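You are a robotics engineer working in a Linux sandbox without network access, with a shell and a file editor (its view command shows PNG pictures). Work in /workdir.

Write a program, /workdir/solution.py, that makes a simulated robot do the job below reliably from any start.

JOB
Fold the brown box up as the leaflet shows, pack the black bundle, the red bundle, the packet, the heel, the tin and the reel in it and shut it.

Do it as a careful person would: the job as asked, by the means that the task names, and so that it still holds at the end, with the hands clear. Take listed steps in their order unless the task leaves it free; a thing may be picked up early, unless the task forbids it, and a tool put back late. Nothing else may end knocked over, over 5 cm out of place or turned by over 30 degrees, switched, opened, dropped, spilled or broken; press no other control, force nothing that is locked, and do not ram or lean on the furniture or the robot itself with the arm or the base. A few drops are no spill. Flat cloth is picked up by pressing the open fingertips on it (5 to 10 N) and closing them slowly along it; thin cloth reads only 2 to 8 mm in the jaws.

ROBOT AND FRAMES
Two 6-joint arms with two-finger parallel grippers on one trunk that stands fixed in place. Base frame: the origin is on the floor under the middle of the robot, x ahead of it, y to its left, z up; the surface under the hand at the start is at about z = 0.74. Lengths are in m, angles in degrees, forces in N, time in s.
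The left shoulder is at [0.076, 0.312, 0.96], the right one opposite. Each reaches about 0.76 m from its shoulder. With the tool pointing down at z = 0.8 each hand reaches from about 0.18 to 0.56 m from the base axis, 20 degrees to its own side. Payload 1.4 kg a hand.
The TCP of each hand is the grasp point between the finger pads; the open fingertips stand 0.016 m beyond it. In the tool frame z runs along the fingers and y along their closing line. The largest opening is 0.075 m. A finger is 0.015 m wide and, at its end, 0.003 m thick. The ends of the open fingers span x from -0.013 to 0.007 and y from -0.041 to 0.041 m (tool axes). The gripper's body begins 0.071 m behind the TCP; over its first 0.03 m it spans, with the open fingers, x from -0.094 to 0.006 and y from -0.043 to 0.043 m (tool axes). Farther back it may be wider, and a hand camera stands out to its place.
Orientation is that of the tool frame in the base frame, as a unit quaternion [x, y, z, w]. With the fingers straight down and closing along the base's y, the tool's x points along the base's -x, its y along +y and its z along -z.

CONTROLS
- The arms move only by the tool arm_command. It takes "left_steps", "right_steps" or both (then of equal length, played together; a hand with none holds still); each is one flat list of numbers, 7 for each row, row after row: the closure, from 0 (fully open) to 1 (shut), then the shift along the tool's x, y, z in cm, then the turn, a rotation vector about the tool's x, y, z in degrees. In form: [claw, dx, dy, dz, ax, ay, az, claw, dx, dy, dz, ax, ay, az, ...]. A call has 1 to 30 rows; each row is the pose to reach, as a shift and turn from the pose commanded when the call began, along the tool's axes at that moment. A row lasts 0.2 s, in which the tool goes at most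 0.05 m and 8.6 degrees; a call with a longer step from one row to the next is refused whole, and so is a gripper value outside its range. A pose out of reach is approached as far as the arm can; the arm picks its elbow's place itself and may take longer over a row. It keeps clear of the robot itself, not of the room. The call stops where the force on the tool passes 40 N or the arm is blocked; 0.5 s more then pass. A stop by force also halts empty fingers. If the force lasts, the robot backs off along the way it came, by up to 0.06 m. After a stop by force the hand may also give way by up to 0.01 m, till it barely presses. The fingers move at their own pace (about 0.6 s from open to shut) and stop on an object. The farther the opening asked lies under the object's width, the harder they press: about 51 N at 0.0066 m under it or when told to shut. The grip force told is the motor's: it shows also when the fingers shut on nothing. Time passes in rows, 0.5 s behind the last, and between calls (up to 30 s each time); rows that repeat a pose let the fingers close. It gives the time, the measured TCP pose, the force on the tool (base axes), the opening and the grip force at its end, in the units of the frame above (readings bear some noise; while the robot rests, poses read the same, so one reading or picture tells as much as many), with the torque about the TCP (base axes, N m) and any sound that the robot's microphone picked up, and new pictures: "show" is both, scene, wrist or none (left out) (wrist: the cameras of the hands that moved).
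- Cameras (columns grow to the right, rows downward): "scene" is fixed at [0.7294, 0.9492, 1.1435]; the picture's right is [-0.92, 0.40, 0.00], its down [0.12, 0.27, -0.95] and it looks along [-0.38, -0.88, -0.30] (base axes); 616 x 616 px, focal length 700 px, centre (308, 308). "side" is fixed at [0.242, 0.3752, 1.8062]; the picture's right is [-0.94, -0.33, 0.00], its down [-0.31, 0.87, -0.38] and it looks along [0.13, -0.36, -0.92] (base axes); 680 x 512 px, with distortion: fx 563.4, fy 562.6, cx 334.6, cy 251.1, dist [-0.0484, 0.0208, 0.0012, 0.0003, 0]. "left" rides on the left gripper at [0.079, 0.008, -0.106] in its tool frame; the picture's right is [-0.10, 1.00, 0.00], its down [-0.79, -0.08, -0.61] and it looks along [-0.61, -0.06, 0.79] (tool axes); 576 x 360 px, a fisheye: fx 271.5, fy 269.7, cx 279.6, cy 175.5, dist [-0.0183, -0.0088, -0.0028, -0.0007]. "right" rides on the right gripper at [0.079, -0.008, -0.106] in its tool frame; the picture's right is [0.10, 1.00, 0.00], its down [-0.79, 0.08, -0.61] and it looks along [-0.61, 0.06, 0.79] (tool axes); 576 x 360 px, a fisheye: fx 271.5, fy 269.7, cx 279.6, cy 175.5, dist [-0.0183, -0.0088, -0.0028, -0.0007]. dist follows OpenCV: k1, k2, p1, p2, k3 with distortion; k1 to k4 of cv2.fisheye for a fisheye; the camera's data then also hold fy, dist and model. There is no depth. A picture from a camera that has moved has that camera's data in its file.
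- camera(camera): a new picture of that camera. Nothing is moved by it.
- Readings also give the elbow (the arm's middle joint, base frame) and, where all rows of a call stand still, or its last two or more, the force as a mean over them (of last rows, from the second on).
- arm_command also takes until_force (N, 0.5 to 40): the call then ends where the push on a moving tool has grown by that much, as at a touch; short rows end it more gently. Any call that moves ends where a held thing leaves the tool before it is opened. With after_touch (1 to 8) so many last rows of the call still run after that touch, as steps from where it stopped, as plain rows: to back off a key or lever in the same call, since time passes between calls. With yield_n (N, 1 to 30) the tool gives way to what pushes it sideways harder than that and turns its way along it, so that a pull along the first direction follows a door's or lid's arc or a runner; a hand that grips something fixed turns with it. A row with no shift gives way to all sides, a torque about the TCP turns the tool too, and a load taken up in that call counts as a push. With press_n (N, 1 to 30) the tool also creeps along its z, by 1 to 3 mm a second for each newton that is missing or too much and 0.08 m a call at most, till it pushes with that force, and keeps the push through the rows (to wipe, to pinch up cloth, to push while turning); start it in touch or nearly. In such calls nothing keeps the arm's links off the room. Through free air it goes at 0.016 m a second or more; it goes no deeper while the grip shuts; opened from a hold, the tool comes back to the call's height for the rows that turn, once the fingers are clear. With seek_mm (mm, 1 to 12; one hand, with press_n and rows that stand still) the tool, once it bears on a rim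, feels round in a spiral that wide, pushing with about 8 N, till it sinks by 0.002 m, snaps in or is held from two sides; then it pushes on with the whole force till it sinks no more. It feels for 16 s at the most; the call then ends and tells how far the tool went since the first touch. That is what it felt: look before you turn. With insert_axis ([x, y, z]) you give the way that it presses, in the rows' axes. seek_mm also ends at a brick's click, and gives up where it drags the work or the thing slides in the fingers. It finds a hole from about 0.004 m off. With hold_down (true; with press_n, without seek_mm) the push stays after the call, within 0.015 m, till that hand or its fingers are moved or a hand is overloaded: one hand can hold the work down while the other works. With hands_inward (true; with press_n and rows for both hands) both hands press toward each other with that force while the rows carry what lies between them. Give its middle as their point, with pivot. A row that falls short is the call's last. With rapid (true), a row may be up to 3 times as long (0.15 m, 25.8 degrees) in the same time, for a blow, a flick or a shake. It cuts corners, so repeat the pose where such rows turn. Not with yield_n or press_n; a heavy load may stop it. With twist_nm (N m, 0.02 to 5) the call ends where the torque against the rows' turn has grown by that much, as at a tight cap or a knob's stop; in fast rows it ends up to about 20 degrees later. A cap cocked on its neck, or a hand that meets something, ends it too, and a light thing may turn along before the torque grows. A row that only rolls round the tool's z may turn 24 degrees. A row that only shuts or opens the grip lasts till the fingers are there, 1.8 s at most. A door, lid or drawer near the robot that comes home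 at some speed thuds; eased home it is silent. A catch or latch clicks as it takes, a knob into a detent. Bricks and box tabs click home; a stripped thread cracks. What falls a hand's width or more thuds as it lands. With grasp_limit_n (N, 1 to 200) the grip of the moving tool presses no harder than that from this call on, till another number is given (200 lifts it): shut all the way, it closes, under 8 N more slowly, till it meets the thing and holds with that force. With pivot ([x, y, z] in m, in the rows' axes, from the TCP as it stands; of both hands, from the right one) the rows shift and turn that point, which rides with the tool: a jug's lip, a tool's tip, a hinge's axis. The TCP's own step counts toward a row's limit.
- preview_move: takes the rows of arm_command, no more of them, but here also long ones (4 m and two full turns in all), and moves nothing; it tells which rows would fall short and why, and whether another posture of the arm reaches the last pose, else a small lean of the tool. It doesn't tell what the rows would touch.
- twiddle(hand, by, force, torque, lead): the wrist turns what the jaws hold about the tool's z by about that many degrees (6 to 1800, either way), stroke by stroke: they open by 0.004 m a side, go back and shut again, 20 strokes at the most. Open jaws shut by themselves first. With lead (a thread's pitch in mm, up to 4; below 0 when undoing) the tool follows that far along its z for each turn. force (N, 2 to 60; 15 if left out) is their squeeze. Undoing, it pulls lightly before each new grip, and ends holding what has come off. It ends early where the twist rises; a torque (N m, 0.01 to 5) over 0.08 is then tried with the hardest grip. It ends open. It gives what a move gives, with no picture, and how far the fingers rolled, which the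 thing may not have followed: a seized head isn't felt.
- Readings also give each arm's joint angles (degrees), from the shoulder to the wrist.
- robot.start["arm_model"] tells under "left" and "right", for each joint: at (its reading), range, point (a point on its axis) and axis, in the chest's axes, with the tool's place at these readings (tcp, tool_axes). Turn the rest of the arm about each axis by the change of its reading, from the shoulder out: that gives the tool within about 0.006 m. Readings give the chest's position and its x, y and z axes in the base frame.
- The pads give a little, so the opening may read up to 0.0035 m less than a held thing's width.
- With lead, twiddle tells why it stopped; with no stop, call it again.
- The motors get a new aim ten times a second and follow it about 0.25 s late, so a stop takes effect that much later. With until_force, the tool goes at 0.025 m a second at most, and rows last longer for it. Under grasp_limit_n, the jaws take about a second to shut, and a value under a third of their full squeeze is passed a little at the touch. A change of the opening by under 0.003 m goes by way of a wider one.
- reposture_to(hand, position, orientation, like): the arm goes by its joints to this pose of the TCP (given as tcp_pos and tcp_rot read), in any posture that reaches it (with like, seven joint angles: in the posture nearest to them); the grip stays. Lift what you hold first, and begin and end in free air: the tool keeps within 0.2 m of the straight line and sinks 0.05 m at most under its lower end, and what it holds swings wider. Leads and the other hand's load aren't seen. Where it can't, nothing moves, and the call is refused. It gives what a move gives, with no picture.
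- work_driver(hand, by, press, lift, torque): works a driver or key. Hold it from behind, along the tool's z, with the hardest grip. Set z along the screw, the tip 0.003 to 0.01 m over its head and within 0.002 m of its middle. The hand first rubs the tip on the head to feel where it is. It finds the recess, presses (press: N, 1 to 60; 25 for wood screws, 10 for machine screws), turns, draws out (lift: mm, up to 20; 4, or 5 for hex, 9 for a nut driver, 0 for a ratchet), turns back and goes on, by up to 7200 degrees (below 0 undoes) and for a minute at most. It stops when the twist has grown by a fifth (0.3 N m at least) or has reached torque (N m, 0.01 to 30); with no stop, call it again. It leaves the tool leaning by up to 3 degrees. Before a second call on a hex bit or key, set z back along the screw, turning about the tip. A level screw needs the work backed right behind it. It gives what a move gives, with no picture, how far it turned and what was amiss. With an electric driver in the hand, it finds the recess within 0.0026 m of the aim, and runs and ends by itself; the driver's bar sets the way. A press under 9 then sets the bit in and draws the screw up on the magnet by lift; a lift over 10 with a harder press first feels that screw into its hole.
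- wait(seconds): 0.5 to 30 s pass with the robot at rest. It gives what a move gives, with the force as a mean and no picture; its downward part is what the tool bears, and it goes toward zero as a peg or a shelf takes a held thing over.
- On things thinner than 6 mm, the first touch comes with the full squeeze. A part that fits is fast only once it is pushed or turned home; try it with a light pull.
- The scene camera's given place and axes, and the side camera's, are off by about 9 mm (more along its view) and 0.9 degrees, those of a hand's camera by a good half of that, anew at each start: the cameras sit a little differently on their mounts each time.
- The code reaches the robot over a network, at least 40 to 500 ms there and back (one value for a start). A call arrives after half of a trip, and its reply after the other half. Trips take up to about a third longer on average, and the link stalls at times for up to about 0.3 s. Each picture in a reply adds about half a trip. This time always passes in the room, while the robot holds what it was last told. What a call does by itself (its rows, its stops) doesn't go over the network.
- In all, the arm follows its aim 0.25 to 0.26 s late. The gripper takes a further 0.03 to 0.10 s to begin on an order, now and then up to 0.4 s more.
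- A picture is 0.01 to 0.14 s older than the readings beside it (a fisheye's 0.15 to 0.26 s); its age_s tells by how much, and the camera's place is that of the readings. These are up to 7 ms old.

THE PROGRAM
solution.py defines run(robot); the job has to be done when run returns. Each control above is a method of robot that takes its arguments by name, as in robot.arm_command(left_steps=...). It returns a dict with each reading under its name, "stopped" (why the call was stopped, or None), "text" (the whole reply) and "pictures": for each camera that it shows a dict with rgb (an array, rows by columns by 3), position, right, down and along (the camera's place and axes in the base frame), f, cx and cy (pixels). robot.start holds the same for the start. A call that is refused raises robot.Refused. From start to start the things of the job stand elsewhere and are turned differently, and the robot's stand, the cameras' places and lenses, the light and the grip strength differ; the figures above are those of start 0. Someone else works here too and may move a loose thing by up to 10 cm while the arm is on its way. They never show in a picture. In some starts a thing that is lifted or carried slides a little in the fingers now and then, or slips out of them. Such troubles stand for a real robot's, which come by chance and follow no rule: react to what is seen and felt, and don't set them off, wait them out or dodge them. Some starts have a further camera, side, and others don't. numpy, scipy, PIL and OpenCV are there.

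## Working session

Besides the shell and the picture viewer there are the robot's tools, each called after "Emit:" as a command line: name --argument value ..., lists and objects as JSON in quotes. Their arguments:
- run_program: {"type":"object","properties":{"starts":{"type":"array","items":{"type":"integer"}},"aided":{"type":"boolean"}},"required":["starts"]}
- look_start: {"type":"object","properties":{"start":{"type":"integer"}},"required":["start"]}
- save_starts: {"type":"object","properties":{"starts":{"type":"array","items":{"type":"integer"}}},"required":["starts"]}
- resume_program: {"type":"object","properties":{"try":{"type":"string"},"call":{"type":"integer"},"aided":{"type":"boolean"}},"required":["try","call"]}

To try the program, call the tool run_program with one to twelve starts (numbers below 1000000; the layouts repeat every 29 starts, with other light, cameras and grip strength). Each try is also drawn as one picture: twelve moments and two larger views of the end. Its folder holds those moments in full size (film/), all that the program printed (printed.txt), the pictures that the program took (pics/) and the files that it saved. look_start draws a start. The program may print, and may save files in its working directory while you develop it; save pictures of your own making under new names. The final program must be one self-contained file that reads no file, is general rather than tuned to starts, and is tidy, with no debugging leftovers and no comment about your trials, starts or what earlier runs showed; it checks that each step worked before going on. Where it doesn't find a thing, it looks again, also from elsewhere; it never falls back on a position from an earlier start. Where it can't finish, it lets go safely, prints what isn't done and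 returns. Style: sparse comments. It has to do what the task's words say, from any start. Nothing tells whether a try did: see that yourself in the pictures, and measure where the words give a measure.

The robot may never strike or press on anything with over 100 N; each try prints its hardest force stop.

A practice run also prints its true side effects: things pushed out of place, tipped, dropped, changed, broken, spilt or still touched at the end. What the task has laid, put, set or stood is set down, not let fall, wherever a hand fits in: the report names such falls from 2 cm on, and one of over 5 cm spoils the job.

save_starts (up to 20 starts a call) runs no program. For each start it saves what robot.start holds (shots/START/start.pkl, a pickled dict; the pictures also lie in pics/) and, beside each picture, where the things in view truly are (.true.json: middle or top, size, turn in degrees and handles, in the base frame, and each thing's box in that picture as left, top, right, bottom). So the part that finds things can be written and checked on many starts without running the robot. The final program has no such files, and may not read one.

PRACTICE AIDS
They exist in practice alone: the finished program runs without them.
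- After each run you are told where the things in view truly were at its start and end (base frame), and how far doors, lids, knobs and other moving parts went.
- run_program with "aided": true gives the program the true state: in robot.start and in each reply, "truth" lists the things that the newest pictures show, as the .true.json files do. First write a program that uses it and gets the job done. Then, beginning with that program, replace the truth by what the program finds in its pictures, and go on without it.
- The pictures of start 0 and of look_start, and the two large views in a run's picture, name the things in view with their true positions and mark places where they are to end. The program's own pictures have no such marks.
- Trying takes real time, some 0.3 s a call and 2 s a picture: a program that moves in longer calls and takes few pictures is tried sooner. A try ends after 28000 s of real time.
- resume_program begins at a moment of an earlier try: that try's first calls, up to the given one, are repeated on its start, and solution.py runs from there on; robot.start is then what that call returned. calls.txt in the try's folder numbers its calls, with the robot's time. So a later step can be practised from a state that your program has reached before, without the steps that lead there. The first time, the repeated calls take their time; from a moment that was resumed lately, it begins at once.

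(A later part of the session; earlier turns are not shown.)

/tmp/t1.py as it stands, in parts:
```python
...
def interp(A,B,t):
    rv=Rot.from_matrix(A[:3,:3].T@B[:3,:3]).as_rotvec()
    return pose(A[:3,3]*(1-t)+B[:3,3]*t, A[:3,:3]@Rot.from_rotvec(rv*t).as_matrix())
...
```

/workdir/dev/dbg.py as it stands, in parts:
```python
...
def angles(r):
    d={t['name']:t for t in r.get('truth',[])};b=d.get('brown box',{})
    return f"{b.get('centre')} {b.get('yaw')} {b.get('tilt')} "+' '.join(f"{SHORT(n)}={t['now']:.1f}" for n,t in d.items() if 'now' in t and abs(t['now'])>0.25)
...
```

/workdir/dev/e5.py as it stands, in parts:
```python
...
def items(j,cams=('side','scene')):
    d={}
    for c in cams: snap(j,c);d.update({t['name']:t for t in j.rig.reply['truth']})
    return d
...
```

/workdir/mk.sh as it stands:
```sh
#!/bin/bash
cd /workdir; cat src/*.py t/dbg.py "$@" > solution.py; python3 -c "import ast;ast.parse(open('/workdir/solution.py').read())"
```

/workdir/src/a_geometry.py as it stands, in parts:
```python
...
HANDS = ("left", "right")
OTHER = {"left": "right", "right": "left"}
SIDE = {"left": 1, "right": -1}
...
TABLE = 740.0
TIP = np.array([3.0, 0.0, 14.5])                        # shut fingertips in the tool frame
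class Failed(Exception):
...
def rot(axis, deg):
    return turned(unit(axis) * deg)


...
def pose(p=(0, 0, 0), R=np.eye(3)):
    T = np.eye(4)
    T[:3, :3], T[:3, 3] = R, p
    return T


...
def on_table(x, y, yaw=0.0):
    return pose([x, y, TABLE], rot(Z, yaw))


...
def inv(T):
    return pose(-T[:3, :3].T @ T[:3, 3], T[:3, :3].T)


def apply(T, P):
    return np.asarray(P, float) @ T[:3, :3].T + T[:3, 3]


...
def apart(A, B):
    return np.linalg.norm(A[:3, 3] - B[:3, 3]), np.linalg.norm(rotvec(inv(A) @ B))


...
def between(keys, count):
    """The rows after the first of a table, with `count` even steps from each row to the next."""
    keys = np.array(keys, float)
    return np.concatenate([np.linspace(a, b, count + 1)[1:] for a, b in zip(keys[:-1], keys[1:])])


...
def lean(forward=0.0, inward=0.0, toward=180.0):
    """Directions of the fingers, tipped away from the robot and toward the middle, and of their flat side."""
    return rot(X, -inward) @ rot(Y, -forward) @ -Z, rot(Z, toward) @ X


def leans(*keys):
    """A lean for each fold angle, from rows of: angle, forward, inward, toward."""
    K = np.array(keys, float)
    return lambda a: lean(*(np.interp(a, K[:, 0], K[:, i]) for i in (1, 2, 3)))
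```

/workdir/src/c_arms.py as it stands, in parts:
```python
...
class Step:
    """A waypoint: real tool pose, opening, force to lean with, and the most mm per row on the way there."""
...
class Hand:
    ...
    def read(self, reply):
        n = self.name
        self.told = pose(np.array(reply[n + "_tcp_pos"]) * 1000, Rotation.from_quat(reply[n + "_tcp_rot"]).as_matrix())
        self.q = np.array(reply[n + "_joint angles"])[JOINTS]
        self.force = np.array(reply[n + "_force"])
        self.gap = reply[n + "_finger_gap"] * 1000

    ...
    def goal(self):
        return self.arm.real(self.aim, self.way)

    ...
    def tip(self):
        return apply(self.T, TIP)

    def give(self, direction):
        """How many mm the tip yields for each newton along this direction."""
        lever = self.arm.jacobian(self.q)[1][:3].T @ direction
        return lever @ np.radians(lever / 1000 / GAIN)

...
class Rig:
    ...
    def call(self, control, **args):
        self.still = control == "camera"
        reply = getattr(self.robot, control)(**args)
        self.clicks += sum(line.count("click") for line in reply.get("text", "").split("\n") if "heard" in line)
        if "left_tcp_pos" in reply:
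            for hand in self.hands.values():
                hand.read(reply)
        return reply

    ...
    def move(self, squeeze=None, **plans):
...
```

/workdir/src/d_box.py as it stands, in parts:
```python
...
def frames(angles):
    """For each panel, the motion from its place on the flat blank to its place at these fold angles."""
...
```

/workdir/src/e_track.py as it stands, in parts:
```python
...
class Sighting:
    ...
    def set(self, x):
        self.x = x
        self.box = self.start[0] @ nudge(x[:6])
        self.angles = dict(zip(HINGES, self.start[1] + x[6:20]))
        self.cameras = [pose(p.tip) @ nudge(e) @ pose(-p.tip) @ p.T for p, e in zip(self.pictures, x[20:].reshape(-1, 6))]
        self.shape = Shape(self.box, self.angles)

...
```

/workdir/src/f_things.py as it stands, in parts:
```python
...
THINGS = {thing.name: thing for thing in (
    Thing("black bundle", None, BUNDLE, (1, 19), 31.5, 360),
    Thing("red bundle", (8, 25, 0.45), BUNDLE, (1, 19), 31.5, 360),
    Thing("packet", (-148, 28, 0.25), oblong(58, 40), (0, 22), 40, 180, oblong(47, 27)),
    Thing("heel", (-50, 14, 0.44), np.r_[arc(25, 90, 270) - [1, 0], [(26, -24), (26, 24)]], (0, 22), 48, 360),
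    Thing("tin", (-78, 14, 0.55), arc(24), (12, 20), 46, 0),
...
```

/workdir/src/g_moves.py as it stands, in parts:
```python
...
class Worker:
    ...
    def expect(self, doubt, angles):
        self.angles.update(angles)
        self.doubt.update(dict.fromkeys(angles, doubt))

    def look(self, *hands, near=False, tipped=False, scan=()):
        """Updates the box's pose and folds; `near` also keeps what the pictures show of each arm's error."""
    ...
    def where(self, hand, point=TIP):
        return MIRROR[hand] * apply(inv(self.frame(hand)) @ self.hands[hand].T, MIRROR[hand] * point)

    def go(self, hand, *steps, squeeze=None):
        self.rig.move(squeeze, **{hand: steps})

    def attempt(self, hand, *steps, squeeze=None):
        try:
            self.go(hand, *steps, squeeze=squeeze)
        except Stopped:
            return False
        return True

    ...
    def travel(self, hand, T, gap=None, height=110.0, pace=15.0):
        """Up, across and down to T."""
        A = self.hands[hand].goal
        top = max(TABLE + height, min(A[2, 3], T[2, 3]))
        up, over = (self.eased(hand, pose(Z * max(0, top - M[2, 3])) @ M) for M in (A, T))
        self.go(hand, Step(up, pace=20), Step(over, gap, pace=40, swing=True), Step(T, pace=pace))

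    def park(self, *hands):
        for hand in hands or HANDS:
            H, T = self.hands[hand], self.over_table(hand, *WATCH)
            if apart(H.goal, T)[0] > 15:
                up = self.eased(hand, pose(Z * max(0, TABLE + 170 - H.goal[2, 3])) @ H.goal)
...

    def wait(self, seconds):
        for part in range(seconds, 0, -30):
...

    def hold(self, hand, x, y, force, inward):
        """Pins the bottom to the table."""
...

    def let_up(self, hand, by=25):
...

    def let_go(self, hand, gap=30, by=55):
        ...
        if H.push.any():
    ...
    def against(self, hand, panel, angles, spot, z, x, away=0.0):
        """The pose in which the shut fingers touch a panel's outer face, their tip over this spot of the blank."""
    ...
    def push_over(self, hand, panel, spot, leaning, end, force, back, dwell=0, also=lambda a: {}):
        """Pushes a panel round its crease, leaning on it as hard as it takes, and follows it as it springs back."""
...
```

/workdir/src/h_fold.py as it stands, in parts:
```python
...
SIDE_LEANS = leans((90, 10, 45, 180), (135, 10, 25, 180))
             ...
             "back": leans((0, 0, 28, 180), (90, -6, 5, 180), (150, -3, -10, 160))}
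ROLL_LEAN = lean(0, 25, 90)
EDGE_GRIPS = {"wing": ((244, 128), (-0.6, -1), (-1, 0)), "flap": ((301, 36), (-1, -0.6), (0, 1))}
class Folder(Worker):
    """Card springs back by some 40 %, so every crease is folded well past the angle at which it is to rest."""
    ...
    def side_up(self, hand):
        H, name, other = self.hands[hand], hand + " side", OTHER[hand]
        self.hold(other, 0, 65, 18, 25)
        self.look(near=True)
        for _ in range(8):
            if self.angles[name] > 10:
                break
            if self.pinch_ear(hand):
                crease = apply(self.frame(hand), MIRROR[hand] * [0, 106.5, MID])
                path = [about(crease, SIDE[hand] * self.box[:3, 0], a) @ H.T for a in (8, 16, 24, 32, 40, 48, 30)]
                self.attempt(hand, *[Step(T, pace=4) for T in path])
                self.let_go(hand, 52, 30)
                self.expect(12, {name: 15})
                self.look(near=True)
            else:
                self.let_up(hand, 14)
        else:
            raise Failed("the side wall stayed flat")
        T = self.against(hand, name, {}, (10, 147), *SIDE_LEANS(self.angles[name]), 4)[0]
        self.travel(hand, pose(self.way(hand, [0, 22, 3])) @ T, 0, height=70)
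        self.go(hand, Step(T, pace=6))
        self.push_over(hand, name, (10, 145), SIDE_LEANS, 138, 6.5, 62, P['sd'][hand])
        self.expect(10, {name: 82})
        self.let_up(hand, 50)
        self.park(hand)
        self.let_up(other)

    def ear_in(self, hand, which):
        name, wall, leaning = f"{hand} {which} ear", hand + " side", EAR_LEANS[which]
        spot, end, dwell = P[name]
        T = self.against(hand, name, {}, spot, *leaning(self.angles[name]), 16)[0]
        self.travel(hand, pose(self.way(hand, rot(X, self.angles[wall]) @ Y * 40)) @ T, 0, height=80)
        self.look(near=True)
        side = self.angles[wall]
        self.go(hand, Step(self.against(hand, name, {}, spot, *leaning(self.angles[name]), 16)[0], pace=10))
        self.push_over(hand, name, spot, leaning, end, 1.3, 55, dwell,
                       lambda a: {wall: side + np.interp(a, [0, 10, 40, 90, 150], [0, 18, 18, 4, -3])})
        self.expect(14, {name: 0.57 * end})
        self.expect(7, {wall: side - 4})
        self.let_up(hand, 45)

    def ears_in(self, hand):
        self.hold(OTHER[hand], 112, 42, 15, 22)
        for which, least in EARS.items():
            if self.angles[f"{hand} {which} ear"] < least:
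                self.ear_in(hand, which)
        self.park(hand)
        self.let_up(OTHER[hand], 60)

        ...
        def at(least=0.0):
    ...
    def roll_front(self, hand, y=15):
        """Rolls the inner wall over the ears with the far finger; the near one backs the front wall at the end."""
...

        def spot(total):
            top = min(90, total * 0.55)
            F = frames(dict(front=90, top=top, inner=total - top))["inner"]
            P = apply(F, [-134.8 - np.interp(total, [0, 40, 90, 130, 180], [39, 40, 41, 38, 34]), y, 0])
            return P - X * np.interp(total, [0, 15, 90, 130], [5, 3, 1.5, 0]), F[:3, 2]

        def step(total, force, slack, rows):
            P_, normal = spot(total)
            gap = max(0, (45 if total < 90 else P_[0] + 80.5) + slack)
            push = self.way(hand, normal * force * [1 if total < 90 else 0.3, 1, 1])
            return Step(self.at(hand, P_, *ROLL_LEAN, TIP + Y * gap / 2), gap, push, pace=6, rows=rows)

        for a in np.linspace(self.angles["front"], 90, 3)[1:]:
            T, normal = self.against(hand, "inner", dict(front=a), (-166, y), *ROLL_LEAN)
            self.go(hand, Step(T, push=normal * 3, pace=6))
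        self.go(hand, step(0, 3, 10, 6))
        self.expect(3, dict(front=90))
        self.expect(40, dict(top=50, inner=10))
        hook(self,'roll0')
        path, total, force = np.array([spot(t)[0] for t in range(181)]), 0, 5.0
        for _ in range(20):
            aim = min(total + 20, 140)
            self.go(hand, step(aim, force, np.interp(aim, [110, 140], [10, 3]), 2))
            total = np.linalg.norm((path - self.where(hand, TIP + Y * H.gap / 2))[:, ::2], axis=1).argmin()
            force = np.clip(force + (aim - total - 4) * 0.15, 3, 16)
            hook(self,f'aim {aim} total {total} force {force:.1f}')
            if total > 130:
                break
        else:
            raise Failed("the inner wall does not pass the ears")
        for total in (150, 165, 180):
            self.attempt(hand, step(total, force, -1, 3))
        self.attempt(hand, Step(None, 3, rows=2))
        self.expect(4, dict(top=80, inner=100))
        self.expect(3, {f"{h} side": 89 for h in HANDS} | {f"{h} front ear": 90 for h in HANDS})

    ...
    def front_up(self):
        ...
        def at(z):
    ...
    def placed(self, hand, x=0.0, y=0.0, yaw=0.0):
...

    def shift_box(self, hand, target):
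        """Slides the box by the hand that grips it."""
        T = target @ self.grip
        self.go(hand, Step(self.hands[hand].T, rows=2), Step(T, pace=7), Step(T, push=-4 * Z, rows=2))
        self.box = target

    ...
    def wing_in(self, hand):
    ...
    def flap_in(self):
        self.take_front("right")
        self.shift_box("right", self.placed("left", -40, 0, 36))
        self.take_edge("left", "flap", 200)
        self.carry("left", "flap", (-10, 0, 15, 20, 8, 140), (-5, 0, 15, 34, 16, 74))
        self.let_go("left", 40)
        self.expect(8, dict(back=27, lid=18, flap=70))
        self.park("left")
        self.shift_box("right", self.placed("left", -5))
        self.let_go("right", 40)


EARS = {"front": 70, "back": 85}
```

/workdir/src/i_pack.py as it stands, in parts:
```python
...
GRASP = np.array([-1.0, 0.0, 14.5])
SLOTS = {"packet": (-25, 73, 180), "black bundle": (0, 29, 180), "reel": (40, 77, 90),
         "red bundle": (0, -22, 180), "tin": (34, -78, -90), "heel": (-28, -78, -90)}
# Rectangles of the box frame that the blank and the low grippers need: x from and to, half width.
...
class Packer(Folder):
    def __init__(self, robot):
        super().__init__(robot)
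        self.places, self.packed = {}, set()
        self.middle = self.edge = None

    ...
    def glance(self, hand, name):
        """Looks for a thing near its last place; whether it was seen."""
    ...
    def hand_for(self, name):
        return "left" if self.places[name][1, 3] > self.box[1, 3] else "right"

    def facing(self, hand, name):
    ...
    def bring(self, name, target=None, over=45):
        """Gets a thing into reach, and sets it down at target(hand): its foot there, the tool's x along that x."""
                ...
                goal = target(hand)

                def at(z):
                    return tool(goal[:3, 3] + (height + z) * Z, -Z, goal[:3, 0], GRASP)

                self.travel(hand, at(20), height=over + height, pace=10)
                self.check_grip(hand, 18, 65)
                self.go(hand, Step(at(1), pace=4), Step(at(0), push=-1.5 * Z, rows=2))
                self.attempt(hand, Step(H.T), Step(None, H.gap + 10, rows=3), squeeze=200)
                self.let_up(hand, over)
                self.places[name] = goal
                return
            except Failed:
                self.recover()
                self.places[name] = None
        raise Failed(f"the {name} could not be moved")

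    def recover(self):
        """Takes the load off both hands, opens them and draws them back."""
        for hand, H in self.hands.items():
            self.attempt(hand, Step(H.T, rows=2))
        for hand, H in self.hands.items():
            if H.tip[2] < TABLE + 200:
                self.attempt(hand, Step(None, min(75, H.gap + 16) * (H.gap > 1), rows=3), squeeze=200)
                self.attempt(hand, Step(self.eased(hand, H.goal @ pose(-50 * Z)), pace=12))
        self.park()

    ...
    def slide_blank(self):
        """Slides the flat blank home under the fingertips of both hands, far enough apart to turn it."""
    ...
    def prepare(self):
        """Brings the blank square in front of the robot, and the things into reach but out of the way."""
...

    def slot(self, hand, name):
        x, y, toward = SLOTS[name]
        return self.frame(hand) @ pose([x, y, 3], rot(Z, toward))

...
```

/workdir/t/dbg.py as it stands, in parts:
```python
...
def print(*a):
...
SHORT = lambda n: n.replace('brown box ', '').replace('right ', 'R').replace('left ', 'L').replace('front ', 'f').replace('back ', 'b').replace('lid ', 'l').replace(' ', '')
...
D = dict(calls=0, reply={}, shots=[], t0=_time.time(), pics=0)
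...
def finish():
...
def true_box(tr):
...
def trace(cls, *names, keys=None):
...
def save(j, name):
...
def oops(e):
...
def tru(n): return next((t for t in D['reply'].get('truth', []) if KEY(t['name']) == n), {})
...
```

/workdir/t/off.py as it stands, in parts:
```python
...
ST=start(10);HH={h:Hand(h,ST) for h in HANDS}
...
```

```bash
cd /workdir && python3 - <<'E'
import re
def sub(path, a, b, n=1):
    s=open(path).read(); assert s.count(a)>=1,(path,a); open(path,'w').write(s.replace(a,b) if n==0 else s.replace(a,b,n))
f='src/h_fold.py'
sub(f,'''        self.push_over(hand, name, (10, 145), SIDE_LEANS, 138, 6.5, 62, P['sd'][hand])
        self.expect(10, {name: 82})
''','''        self.push_over(hand, name, (10, 142), SIDE_LEANS, SIDE_FOLD[hand], 7, 60, 20)
        self.expect(10, {name: 84})
        self.expect(10, {f"{hand} {which} ear": -5 for which in EARS})
''')
sub(f,'''        spot, end, dwell = P[name]
''','''        spot, end = EAR_FOLDS[which]
        dwell = 15 if which == "back" or self.angles[name] > 30 else 0
''')
sub(f,'''        self.expect(14, {name: 0.57 * end})''','''        self.expect(14, {name: 0.56 * end})''')
sub(f,'''ROLL_LEAN =''','''SIDE_FOLD = {"left": 147, "right": 138}
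EAR_FOLDS = {"front": ((-122, 128), 146), "back": ((122, 128), 158)}
EARS = {"front": 76, "back": 85}                        # flatter ears jam their wall
ROLL_LEAN =''')
sub(f,'''

EARS = {"front": 70, "back": 85}
''','')
sub(f,'''    def ears_in(self, hand):
        self.hold(OTHER[hand], 112, 42, 15, 22)
        for which, least in EARS.items():
            if self.angles[f"{hand} {which} ear"] < least:
                self.ear_in(hand, which)
''','''    def ears_out(self, hand):
        """The ears of one side that are still in the way of their wall."""
        return [w for w, least in EARS.items() if self.angles[f"{hand} {w} ear"] < least and self.angles[w] < 20]

    def ears_in(self, hand):
        self.hold(OTHER[hand], 112, 42, 15, 22)
        for which in self.ears_out(hand):
            self.ear_in(hand, which)
''')
s=open(f).read()
a=s.index('        def spot(total):\n            top = min(90');b=s.index('        for total in (150, 165, 180):')
s=s[:a]+'''        def spot(total):
            top = min(86, total * 0.8)
            F = frames(dict(front=90, top=top, inner=total - top))["inner"]
            P = apply(F, [-134.8 - np.interp(total, [0, 40, 90, 130, 180], [39, 40, 41, 38, 34]), y, 0])
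            return P - X * np.interp(total, [0, 15, 90, 130], [5, 3, 1.5, 0]), F[:3, 2]

        def step(total, force, slack, rows):
            P, normal = spot(total)
            gap = max(0, (45 if total < 90 else P[0] + 80.5) + slack)
            push = self.way(hand, normal * force * [1 if total < 90 else 0.3, 1, 1])
            return Step(self.at(hand, P, *ROLL_LEAN, TIP + Y * gap / 2), gap, push, pace=6, rows=rows)

        for a in np.linspace(self.angles["front"], 90, 3)[1:]:
            T, normal = self.against(hand, "inner", dict(front=a), (-166, y), *ROLL_LEAN)
            self.go(hand, Step(T, push=normal * 3, pace=6))
        total = self.angles["top"] + self.angles["inner"]
        self.go(hand, step(total, 3, 10, 6))
        self.expect(3, dict(front=90))
        self.expect(40, dict(top=50, inner=10))
        path, force, stuck = np.array([spot(t)[0] for t in range(181)]), 5.0, 0
        for _ in range(45):
            aim = min(total + 20, 140)
            self.go(hand, step(aim, force, np.interp(aim, [110, 140], [10, 3]), 2))
            total = np.linalg.norm((path - self.where(hand, TIP + Y * H.gap / 2))[:, ::2], axis=1).argmin()
            force, stuck = np.clip(force + (aim - total - 4) * 0.15, 3, 16), stuck + (force == 16)
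            if total > 130:
                break
            if stuck > 2:                               # let an ear that was swung inward spring back
                self.go(hand, step(total, 1, 10, 2), step(70, 1, 10, 4), step(70, 1, 10, 4))
                total, force, stuck = 75, 6.0, 0
        else:
            raise Failed("the inner wall does not pass the ears")
'''+s[b:]
s=s.replace('''        self.look(near=True)
        self.roll_front("left")
''','''        self.look(near=True, scan=["front"])
        if self.angles["front"] < 55:
            raise Failed("the front wall did not rise")
        self.roll_front("left")
''')
s=s.replace('''        self.park("left")
        self.shift_box("right", self.placed("left", -5))
        self.let_go("right", 40)
''','''        self.park("left")
        self.shift_box("right", self.loading("left"))
        self.let_go("right", 40)
''')
s=s.replace('''    def shift_box(''','''    def loading(self, hand):
        """Where the box stands while this hand packs it: with its lid swung to the other side."""
        return self.placed("left", *{"left": (-5, -15, -25), "right": (45, 0, 28)}[hand])

    def shift_box(''')
open(f,'w').write(s)

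f='src/c_arms.py'
sub(f,'''        reply = getattr(self.robot, control)(**args)
''','''        try:
            reply = getattr(self.robot, control)(**args)
        except self.robot.Refused as refusal:
            raise Failed(f"the robot refused a move: {refusal}")
''')
f='src/i_pack.py'
sub(f,'''SLOTS = {"packet": (-25, 73, 180), "black bundle": (0, 29, 180), "reel": (40, 77, 90),
         "red bundle": (0, -22, 180), "tin": (34, -78, -90), "heel": (-28, -78, -90)}''','''SLOTS = {"packet": (-24, 70, 180), "black bundle": (2, 24, 180), "reel": (36, 72, 90),
         "red bundle": (2, -20, 180), "tin": (30, -69, -90), "heel": (-29, -68, -90)}''')
sub(f,'''        return "left" if self.places[name][1, 3] > self.box[1, 3] else "right"
''','''        y = self.places[name][1, 3] - self.box[1, 3]
        return "left" if (y if abs(y) > 110 else SLOTS[name][1]) > 0 else "right"
''')
sub(f,"Step(None, H.gap + 10, rows=3)","Step(None, H.gap + 9, rows=3)")
sub(f,'''        for hand, H in self.hands.items():
            if H.tip[2] < TABLE + 200:
''','''        for hand, H in self.hands.items():
            for _ in range(30 * (H.claw > 0.9 and H.gap > 15)):
                if not self.attempt(hand, Step(pose(-6 * Z) @ H.goal, pace=3)) or H.T[2, 3] > H.goal[2, 3] + 6:
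                    break
            if H.tip[2] < TABLE + 200 or H.claw > 0.9 and H.gap > 1:
''')
sub(f,'"""Takes the load off both hands, opens them and draws them back."""','"""Takes the load off both hands, sets down what they carry, opens them and draws them back."""')
s=open(f).read()
a=s.index('    def slot(self')
s=s[:a]+'''    def in_box(self, name):
        T = self.places[name]
        return T is not None and (np.abs(apply(inv(self.box) @ T, THINGS[name].body)[:, :2]) < [78, 106]).all()

    def slot(self, name):
        x, y, toward = SLOTS[name]
        self.look(OTHER[self.hand_for(name)])
        return self.box @ pose([x, y, 3], rot(Z, toward))

    def pack(self, name):
        hand = self.hand_for(name)
        self.bring(name, lambda _: self.slot(name), 64)
        put = self.places[name]
        if not self.glance(hand, name):
            self.places[name] = put
'''
s=s.replace("self.places, self.packed = {}, set()","self.places = {}")
open(f,'w').write(s)
E
cat > src/j_job.py <<'E'


# ---- shutting the lid, and the job as a whole

LID_LEANS = leans((48, -18, 52, 180), (90, -10, 45, 180), (115, -6, 44, 170), (150, -8, 32, 110), (180, -5, 25, 100))


class Job(Packer):
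    def __init__(self, robot):
        super().__init__(robot)
        self.load = dict.fromkeys(HANDS, 0.0)
        self.left_to_do = ["fold the box", "pack the things", "shut the lid"]

    def follow(self, **legs):
        """One short move of each hand named. A hand that falls short along its way leans harder the next time."""
        try:
            self.rig.move(**{h: [Step(T, 0, way * self.load[h] + drag, pace=8, rows=2)]
                             for h, (T, way, _, drag) in legs.items()})
        except Stopped:
            self.load = {h: load / 2 for h, load in self.load.items()}
            return
        for hand, (T, way, most, _) in legs.items():
            H = self.hands[hand]
            self.load[hand] = np.clip(self.load[hand] + 0.7 * ((apply(T, TIP) - H.tip) @ way) / H.give(way), 0, most)

    def on_lid(self, back, lid, most=6.0, drag=1.0, away=0.0):
        """The left fingers push near the lid's crease, so that the back wall rises before the lid comes down."""
        spot = [np.interp(back + lid, [40, 100, 130], values) for values in ([215, 193, 173], [80, 55, 45])]
        T, normal = self.against("left", "lid", dict(back=back, lid=lid), spot, *LID_LEANS(back + lid), away)
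        return T, normal, most, np.cross(normal, self.box[:3, 1]) * drag

    def in_front(self, x, z, most=7.0, y=-38, forward=29):
        return self.at("right", [x, y, z], *lean(forward, 15, 90)), self.box[:3, 0], most, 0 * Z

    def on_flap(self, lid, flap, away=0.0):
        return *self.against("right", "flap", dict(back=90, lid=lid, flap=flap), (306, -38), *lean(29, 15, 90), away), 7, 0 * Z

    def lower_lid(self):
        """Pushes the lid over till the wings are inside, with the right fingers before the box as a stop."""
        back, lid = self.angles["back"], self.angles["lid"]
        self.travel("right", self.in_front(-92, 35)[0], 0)
        T = self.on_lid(back, lid, away=12)[0]
        self.travel("left", T @ pose(-75 * Z), 0, height=150)
        self.go("left", Step(T, pace=12))
        self.load.update(left=0.5, right=0.0)
        keys = [(60, max(lid, 20) + 5, 0), (90, max(lid + 10, 33), 0), (93, 50, 0.5), (94, 59, 1)]
        keys = [(back, lid, 0)] + [key for key in keys[:-1] if key[0] + key[1] > back + lid + 8] + keys[-1:]
        for back, lid, drag in between(keys, 4):
            self.follow(left=self.on_lid(back, lid, 6, drag), right=self.in_front(-84, 35))
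        self.load["right"] = 0
        for x, z in ((-104, 45), (-108, 104)):
            self.follow(left=self.on_lid(90, 60), right=self.in_front(x, z, 0))
        self.expect(2.5, dict(back=90))
        self.expect(8, dict(lid=63))

    def tuck_flap(self):
        """Bends the flap past upright with the right fingertips and goes down with it behind the front wall."""
        def pressed(lid):
            return self.in_front(-62, 23 + 148.7 * np.cos(np.radians(lid)))

        self.look(near=True)
        self.look(near=True)
        lid, flap = self.angles["back"] + self.angles["lid"] - 90, self.angles["flap"]
        if not 52 < lid < 73:
            raise Failed("the lid is not where the flap can be tucked")
        self.follow(left=self.on_lid(90, lid - 2), right=self.on_flap(lid, flap, 9))
        for fold in np.linspace(flap, 100, 4):
            self.follow(left=self.on_lid(90, lid, 10), right=self.on_flap(lid, fold))
        for fold in (lid, lid, lid, *np.arange(lid + 2.5, 80, 2.5)):
            self.follow(left=self.on_lid(90, fold + 2, 10), right=pressed(fold))
        self.load["right"] = 0
        self.follow(left=self.on_lid(90, 82, 10, 1.5), right=self.in_front(-100, 88, 0))
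        self.expect(5, dict(lid=78))
        self.expect(20, dict(flap=90))
        self.look(near=True, scan=["flap"])
        if self.angles["flap"] < 82:
            raise Failed("the flap stayed outside")

    def shut(self):
        self.stand(self.loading("right"))
        self.lower_lid()
        self.tuck_flap()
        for lid in (86, 90):
            self.follow(left=self.on_lid(90, lid, 10, 1.5))
        self.go("right", Step(self.in_front(-90, 105, forward=15)[0], pace=10))
        for z in (100, 70, 55, 48, 44, 42, 42):
            self.follow(right=(self.in_front(-50, z, y=58, forward=8)[0], -Z, 12, 0 * Z))
        self.let_go("left", 0, 50)
        self.park("left")
        self.let_up("right", 60)
        self.wait(20)
        self.expect(6, dict(back=88, lid=89, flap=90))

    def ensure(self, what, done, act, *hinges):
        """Repeats an action till the pictures show that it has worked."""
        for _ in range(4):
            if done():
                return
            try:
                act()
            except Failed:
                self.recover()
                self.expect(25, {n: self.angles[n] for n in hinges})
            self.park()
            self.look(scan=hinges)
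        if not done():
            raise Failed(what)

    def stand(self, target, within=(12, 5)):
        """Slides the box to a place, by the best hold that it offers."""
        def slide():
            raised = [hand for hand in HANDS if self.angles[hand + " side"] > 55]
            if not raised:
                return self.slide_blank()
            (self.take_front if self.latched() else self.take_wall)(raised[-1])
            self.shift_box(raised[-1], target)
            self.let_go(raised[-1], 40)

        self.ensure("the box could not be moved", lambda: np.less(apart(self.box, target), within).all(), slide)

    def latched(self):
        return self.rig.clicks >= 2 and self.angles["top"] + self.angles["inner"] > 160

    def fold_side(self, hand):
        def act():
            self.stand(self.home, (40, 10))
            self.side_up(hand)

        self.ensure(f"the {hand} side is not up", lambda: self.angles[hand + " side"] > 68, act, hand + " side")

    def fold_ears(self):
        for hand in HANDS[::-1]:
            def act():
                self.stand(self.home, (40, 10))
                self.ears_in(hand)

            self.ensure(f"the {hand} ears are not in", lambda: not self.ears_out(hand), act,
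                        *(f"{hand} {which} ear" for which in self.ears_out(hand)))

    def fold(self):
        def front():
            self.fold_ears()
            self.front_up()

        def wing(hand):
            self.fold_ears()
            self.wing_in(hand)

        for hand in HANDS:
            self.fold_side(hand)
        self.fold_ears()
        self.ensure("the front wall is not locked", self.latched, front, "front", "top", "inner")
        for hand in HANDS[::-1]:
            self.ensure(f"the {hand} wing is not in", lambda: self.angles[hand + " wing"] > 80, lambda: wing(hand),
                        "back", "lid", hand + " wing")
        self.ensure("the flap is not in", lambda: self.angles["flap"] > 58, self.flap_in, "back", "lid", "flap")

    def fill(self):
        for _ in range(3):
            for hand in HANDS:
                for name in SLOTS:
                    if SLOTS[name][1] * SIDE[hand] > 0 and not self.in_box(name):
                        self.stand(self.loading(hand), (25, 10))
                        self.pack(name)
                self.park()
            if all(map(self.in_box, SLOTS)):
                return
        raise Failed("not packed: " + ", ".join(name for name in SLOTS if not self.in_box(name)))

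    def close(self):
        self.ensure("the lid does not stay shut", lambda: self.angles["back"] + self.angles["lid"] > 171
                    and self.angles["flap"] > 70, self.shut, "back", "lid", "flap")


def run(robot):
    job = Job(robot)
    try:
        job.prepare()
        for stage in (job.fold, job.fill, job.close):
            stage()
            job.left_to_do.pop(0)
        print("The box is folded, packed and shut.")
    except Failed as problem:
        print(f"Stopped, because {problem}. Not done: {', '.join(job.left_to_do)}.")
        job.recover()
E
grep -n "packed" src/*.py
```

```text
src/j_job.py:168:        raise Failed("not packed: " + ", ".join(name for name in SLOTS if not self.in_box(name)))
src/j_job.py:182:        print("The box is folded, packed and shut.")
```

```bash
cd /workdir && cat > t/x4.py <<'E'
import sys
trace(Packer,'slide_blank','drag','pick',keys=())
trace(Folder,'pinch_ear','push_over',keys=('side','ear'))
trace(Folder,'take_wall','raise_front','roll_front','latch_front',keys=('front','top','inner','back','side'))
trace(Folder,'back_up','take_edge','carry','take_front',keys=('back','lid','wing','flap'))
trace(Job,'lower_lid','tuck_flap','shut',keys=('back wall','lid','flap'))
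def _T(*n): return ' '.join(f"{SHORT(k)}={tru(k).get('now',np.nan):.0f}" for k in n)
_go=Worker.go
def _go2(s,h,*st,**k):
    _go(s,h,*st,**k);f=sys._getframe(1)
    if f.f_code.co_name=='roll_front' and 'aim' in f.f_locals:
        H=s.hands[h];print('     roll aim',f.f_locals['aim'],'F %.1f'%f.f_locals['force'],s.where(h,TIP+Y*H.gap/2)[::2],_T('front','top','inner','left side','left front ear','right front ear'))
Worker.go=_go2
_fo=Job.follow
def _fo2(s,**l):
    _fo(s,**l);b=tru('brown box');print('     fol',' '.join(f"{h[0]} {s.load[h]:.1f} {s.where(h).round().astype(int)}" for h in l),_T('back','lid','flap'),b and np.round(np.array(b['centre'][:2])*1000))
Job.follow=_fo2
_pk=Packer.pack
def _pk2(s,n):
    _pk(s,n);t=tru(n);B=true_box({u['name']:u for u in D['reply'].get('truth',[])})
    print('  packed',n,'in_box',s.in_box(n),'seen',apply(inv(s.box),s.places[n][:3,3]).round(),'true',t and B is not None and (apply(inv(B),np.array(t['centre'])*1000).round(),t['tilt']))
Packer.pack=_pk2
_rec=Packer.recover
def _rec2(s):
    e=sys.exc_info()[1]
    if e is not None:
        import traceback;print('  RECOVER',D['calls'],str(e)[:90],[f.name for f in traceback.extract_tb(e.__traceback__) if f.name not in('wrapped','_go2')][-6:]);D['rec']=D.get('rec',0)+1
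        if D['rec']>MAXREC: raise RuntimeError('too many')
    _rec(s)
Packer.recover=_rec2
MAXREC=5
def stages(j,first='a'):
    try:
        if first<='a':
            j.prepare();print('home',j.home[:2,3],'middle',j.middle,'edge %.0f'%j.edge,{n:T is not None and apply(inv(j.home),T[:3,3])[:2].round().tolist() for n,T in j.places.items()});save(j,'a')
        if first<='b': j.fold();save(j,'h')
        if first<='h': j.fill();save(j,'p')
        j.close();j.rig.call('camera',camera='scene');print('END ok',_T('back','lid','flap'))
    except Exception as e: oops(e)
    finish()
def run(robot): stages(Job(robot))
E
cat > t/d3.py <<'E'
exec(open('/workdir/t/off.py').read())
import inspect
class _R:
    class Refused(Exception): pass
    start=ST
def _send(self,rows,*a):
    for n in rows[0]:
        H=self.hands[n];H.sent=rows[-1][n][0];H.q=H.aim;H.gap=max(2,75*(1-H.claw))
    return dict(stopped=None,text='')
Rig.send=_send;Rig.call=Rig.picture=Worker.look=Folder.check_grip=lambda s,*a,**k:None
_at=Worker.attempt
def fake(s,h,*a,**k):
    r=_at(s,h,*a,**k)
    if a[0].gap==39: s.hands[h].gap=42
    return r
Worker.attempt=fake
_rows=Hand.rows;W={}
def rows(s,step):
    f=[x.function for x in inspect.stack(0)[3:8] if x.function not in('go','move','attempt','<module>','<listcomp>','fake','both','follow')];k=s.name[0]+':'+'<'.join(f[:2])
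    try: o=_rows(s,step)
    except Failed: W[k]=(-99,0);s.aim=s.aim;return [(s.sent,s.claw)]
    m=np.minimum(s.aim-s.arm.low,s.arm.high-s.aim);m[1]+=10
    if m.min()<W.get(k,(6,))[0]: W[k]=(int(m.min()),int(m.argmin()))
    return o
Hand.rows=rows
Packer.glance=lambda *a:True
def pick(s,h,n): s.hands[h].gap=30;return 4
Packer.pick=pick
for hx,hy in eval(sys.argv[1]):
    W.clear();j=Job(_R());j.box=j.home=on_table(hx,hy);j.park();j.edge=200;j.middle=0
    Folder.latch_front=lambda s,h:setattr(s.rig,'clicks',2)
    j.places={n:on_table(380,np.sign(SLOTS[n][1])*230) for n in SLOTS}
    for f in (j.fold,j.fill,j.close):
        try: f()
        except Failed as e: print('FAILED',f.__name__,e)
    print(hx,hy,{k:v for k,v in W.items() if 'park' not in k})
E
python3 t/d3.py "[(355,-30),(362,30)]" 2>&1 | tail -20
```

```text
FAILED fold the left side is not up
FAILED fill the box could not be moved
FAILED close the lid does not stay shut
355 -30 {}
FAILED fold the left side is not up
FAILED fill the box could not be moved
FAILED close the lid does not stay shut
362 30 {}
```

```bash
cd /workdir && sed -i 's/if a\[0\].gap==39:/if a[0].gap in (39,30) and a[0].push.any():/' t/d3.py && cat >> t/d3.py <<'E'
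E
python3 - <<'E'
s=open('/workdir/t/d3.py').read()
s=s.replace("Packer.pick=pick","""Packer.pick=pick
_rec=Packer.recover
def rec(s):
    import traceback;e=sys.exc_info()[1];print('  rec',e,[f.name for f in traceback.extract_tb(e.__traceback__)][-4:]);_rec(s)
Packer.recover=rec""")
open('/workdir/t/d3.py','w').write(s)
E
python3 t/d3.py "[(355,-30),(362,30)]" 2>&1 | tail -20 | cut -c1-400
```

```text
FAILED fill not packed: packet
355 -30 {'r:shift_box<flap_in': (5, 5), 'r:let_go<slide': (3, 5)}
FAILED fill not packed: packet
362 30 {'r:let_up<ear_in': (5, 3), 'r:raise_front<front_up': (2, 3), 'l:travel<lower_lid': (0, 2)}
```

```bash
cd /workdir && python3 - <<'E'
def sub(path, a, b, n=1):
    s=open(path).read(); assert s.count(a)>=1,(path,a); open(path,'w').write(s.replace(a,b) if n==0 else s.replace(a,b,n))
f='src/i_pack.py'
sub(f,"self.places = {}","self.places, self.loose = {}, list(SLOTS)")
s=open(f).read();a=s.index('    def in_box(self');b=s.index('    def slot(self')
s=s[:a]+s[b:]
a=s.index('    def pack(self')
s=s[:a]+'''    def pack(self, name):
        """Sets a thing in its place in the box. It counts as packed unless it is then seen somewhere else."""
        hand = self.hand_for(name)
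        self.bring(name, lambda _: self.slot(name), 64)
        if not self.glance(hand, name) or (np.abs(apply(inv(self.box) @ self.places[name], THINGS[name].body)[:, :2])
                                           < [76, 104]).all():
            self.loose.remove(name)
            self.places[name] = None
'''
s=s.replace('''        y = self.places[name][1, 3] - self.box[1, 3]
''','''        y = 0 if self.places[name] is None else self.places[name][1, 3] - self.box[1, 3]
''')
open(f,'w').write(s)
f='src/j_job.py'
sub(f,'''                for name in SLOTS:
                    if SLOTS[name][1] * SIDE[hand] > 0 and not self.in_box(name):
                        self.stand(self.loading(hand), (25, 10))
                        self.pack(name)
                self.park()
            if all(map(self.in_box, SLOTS)):
                return
        raise Failed("not packed: " + ", ".join(name for name in SLOTS if not self.in_box(name)))
''','''                for name in [n for n in self.loose if SLOTS[n][1] * SIDE[hand] > 0]:
                    self.stand(self.loading(hand), (25, 10))
                    self.pack(name)
                self.park()
        if self.loose:
            raise Failed(f"these are not in the box: {', '.join(self.loose)}")
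''')
sub('t/x4.py','''def _pk2(s,n):
    _pk(s,n);''','''_gl=Packer.glance
def _gl2(s,h,n):
    r=_gl(s,h,n);D['seen']=r and apply(inv(s.box),s.places[n][:3,3]).round();return r
Packer.glance=_gl2
def _pk2(s,n):
    _pk(s,n);''')
sub('t/x4.py',"s.in_box(n),'seen',apply(inv(s.box),s.places[n][:3,3]).round()","n not in s.loose,'seen',D['seen']")
E
python3 t/d3.py "[(355,-30),(362,30)]" 2>&1 | tail -20 | cut -c1-400; ./mk.sh t/x4.py
```

```text
355 -30 {'r:shift_box<flap_in': (5, 5), 'r:let_go<slide': (3, 5)}
362 30 {'r:let_up<ear_in': (5, 3), 'r:raise_front<front_up': (2, 3), 'l:travel<lower_lid': (0, 2)}
```

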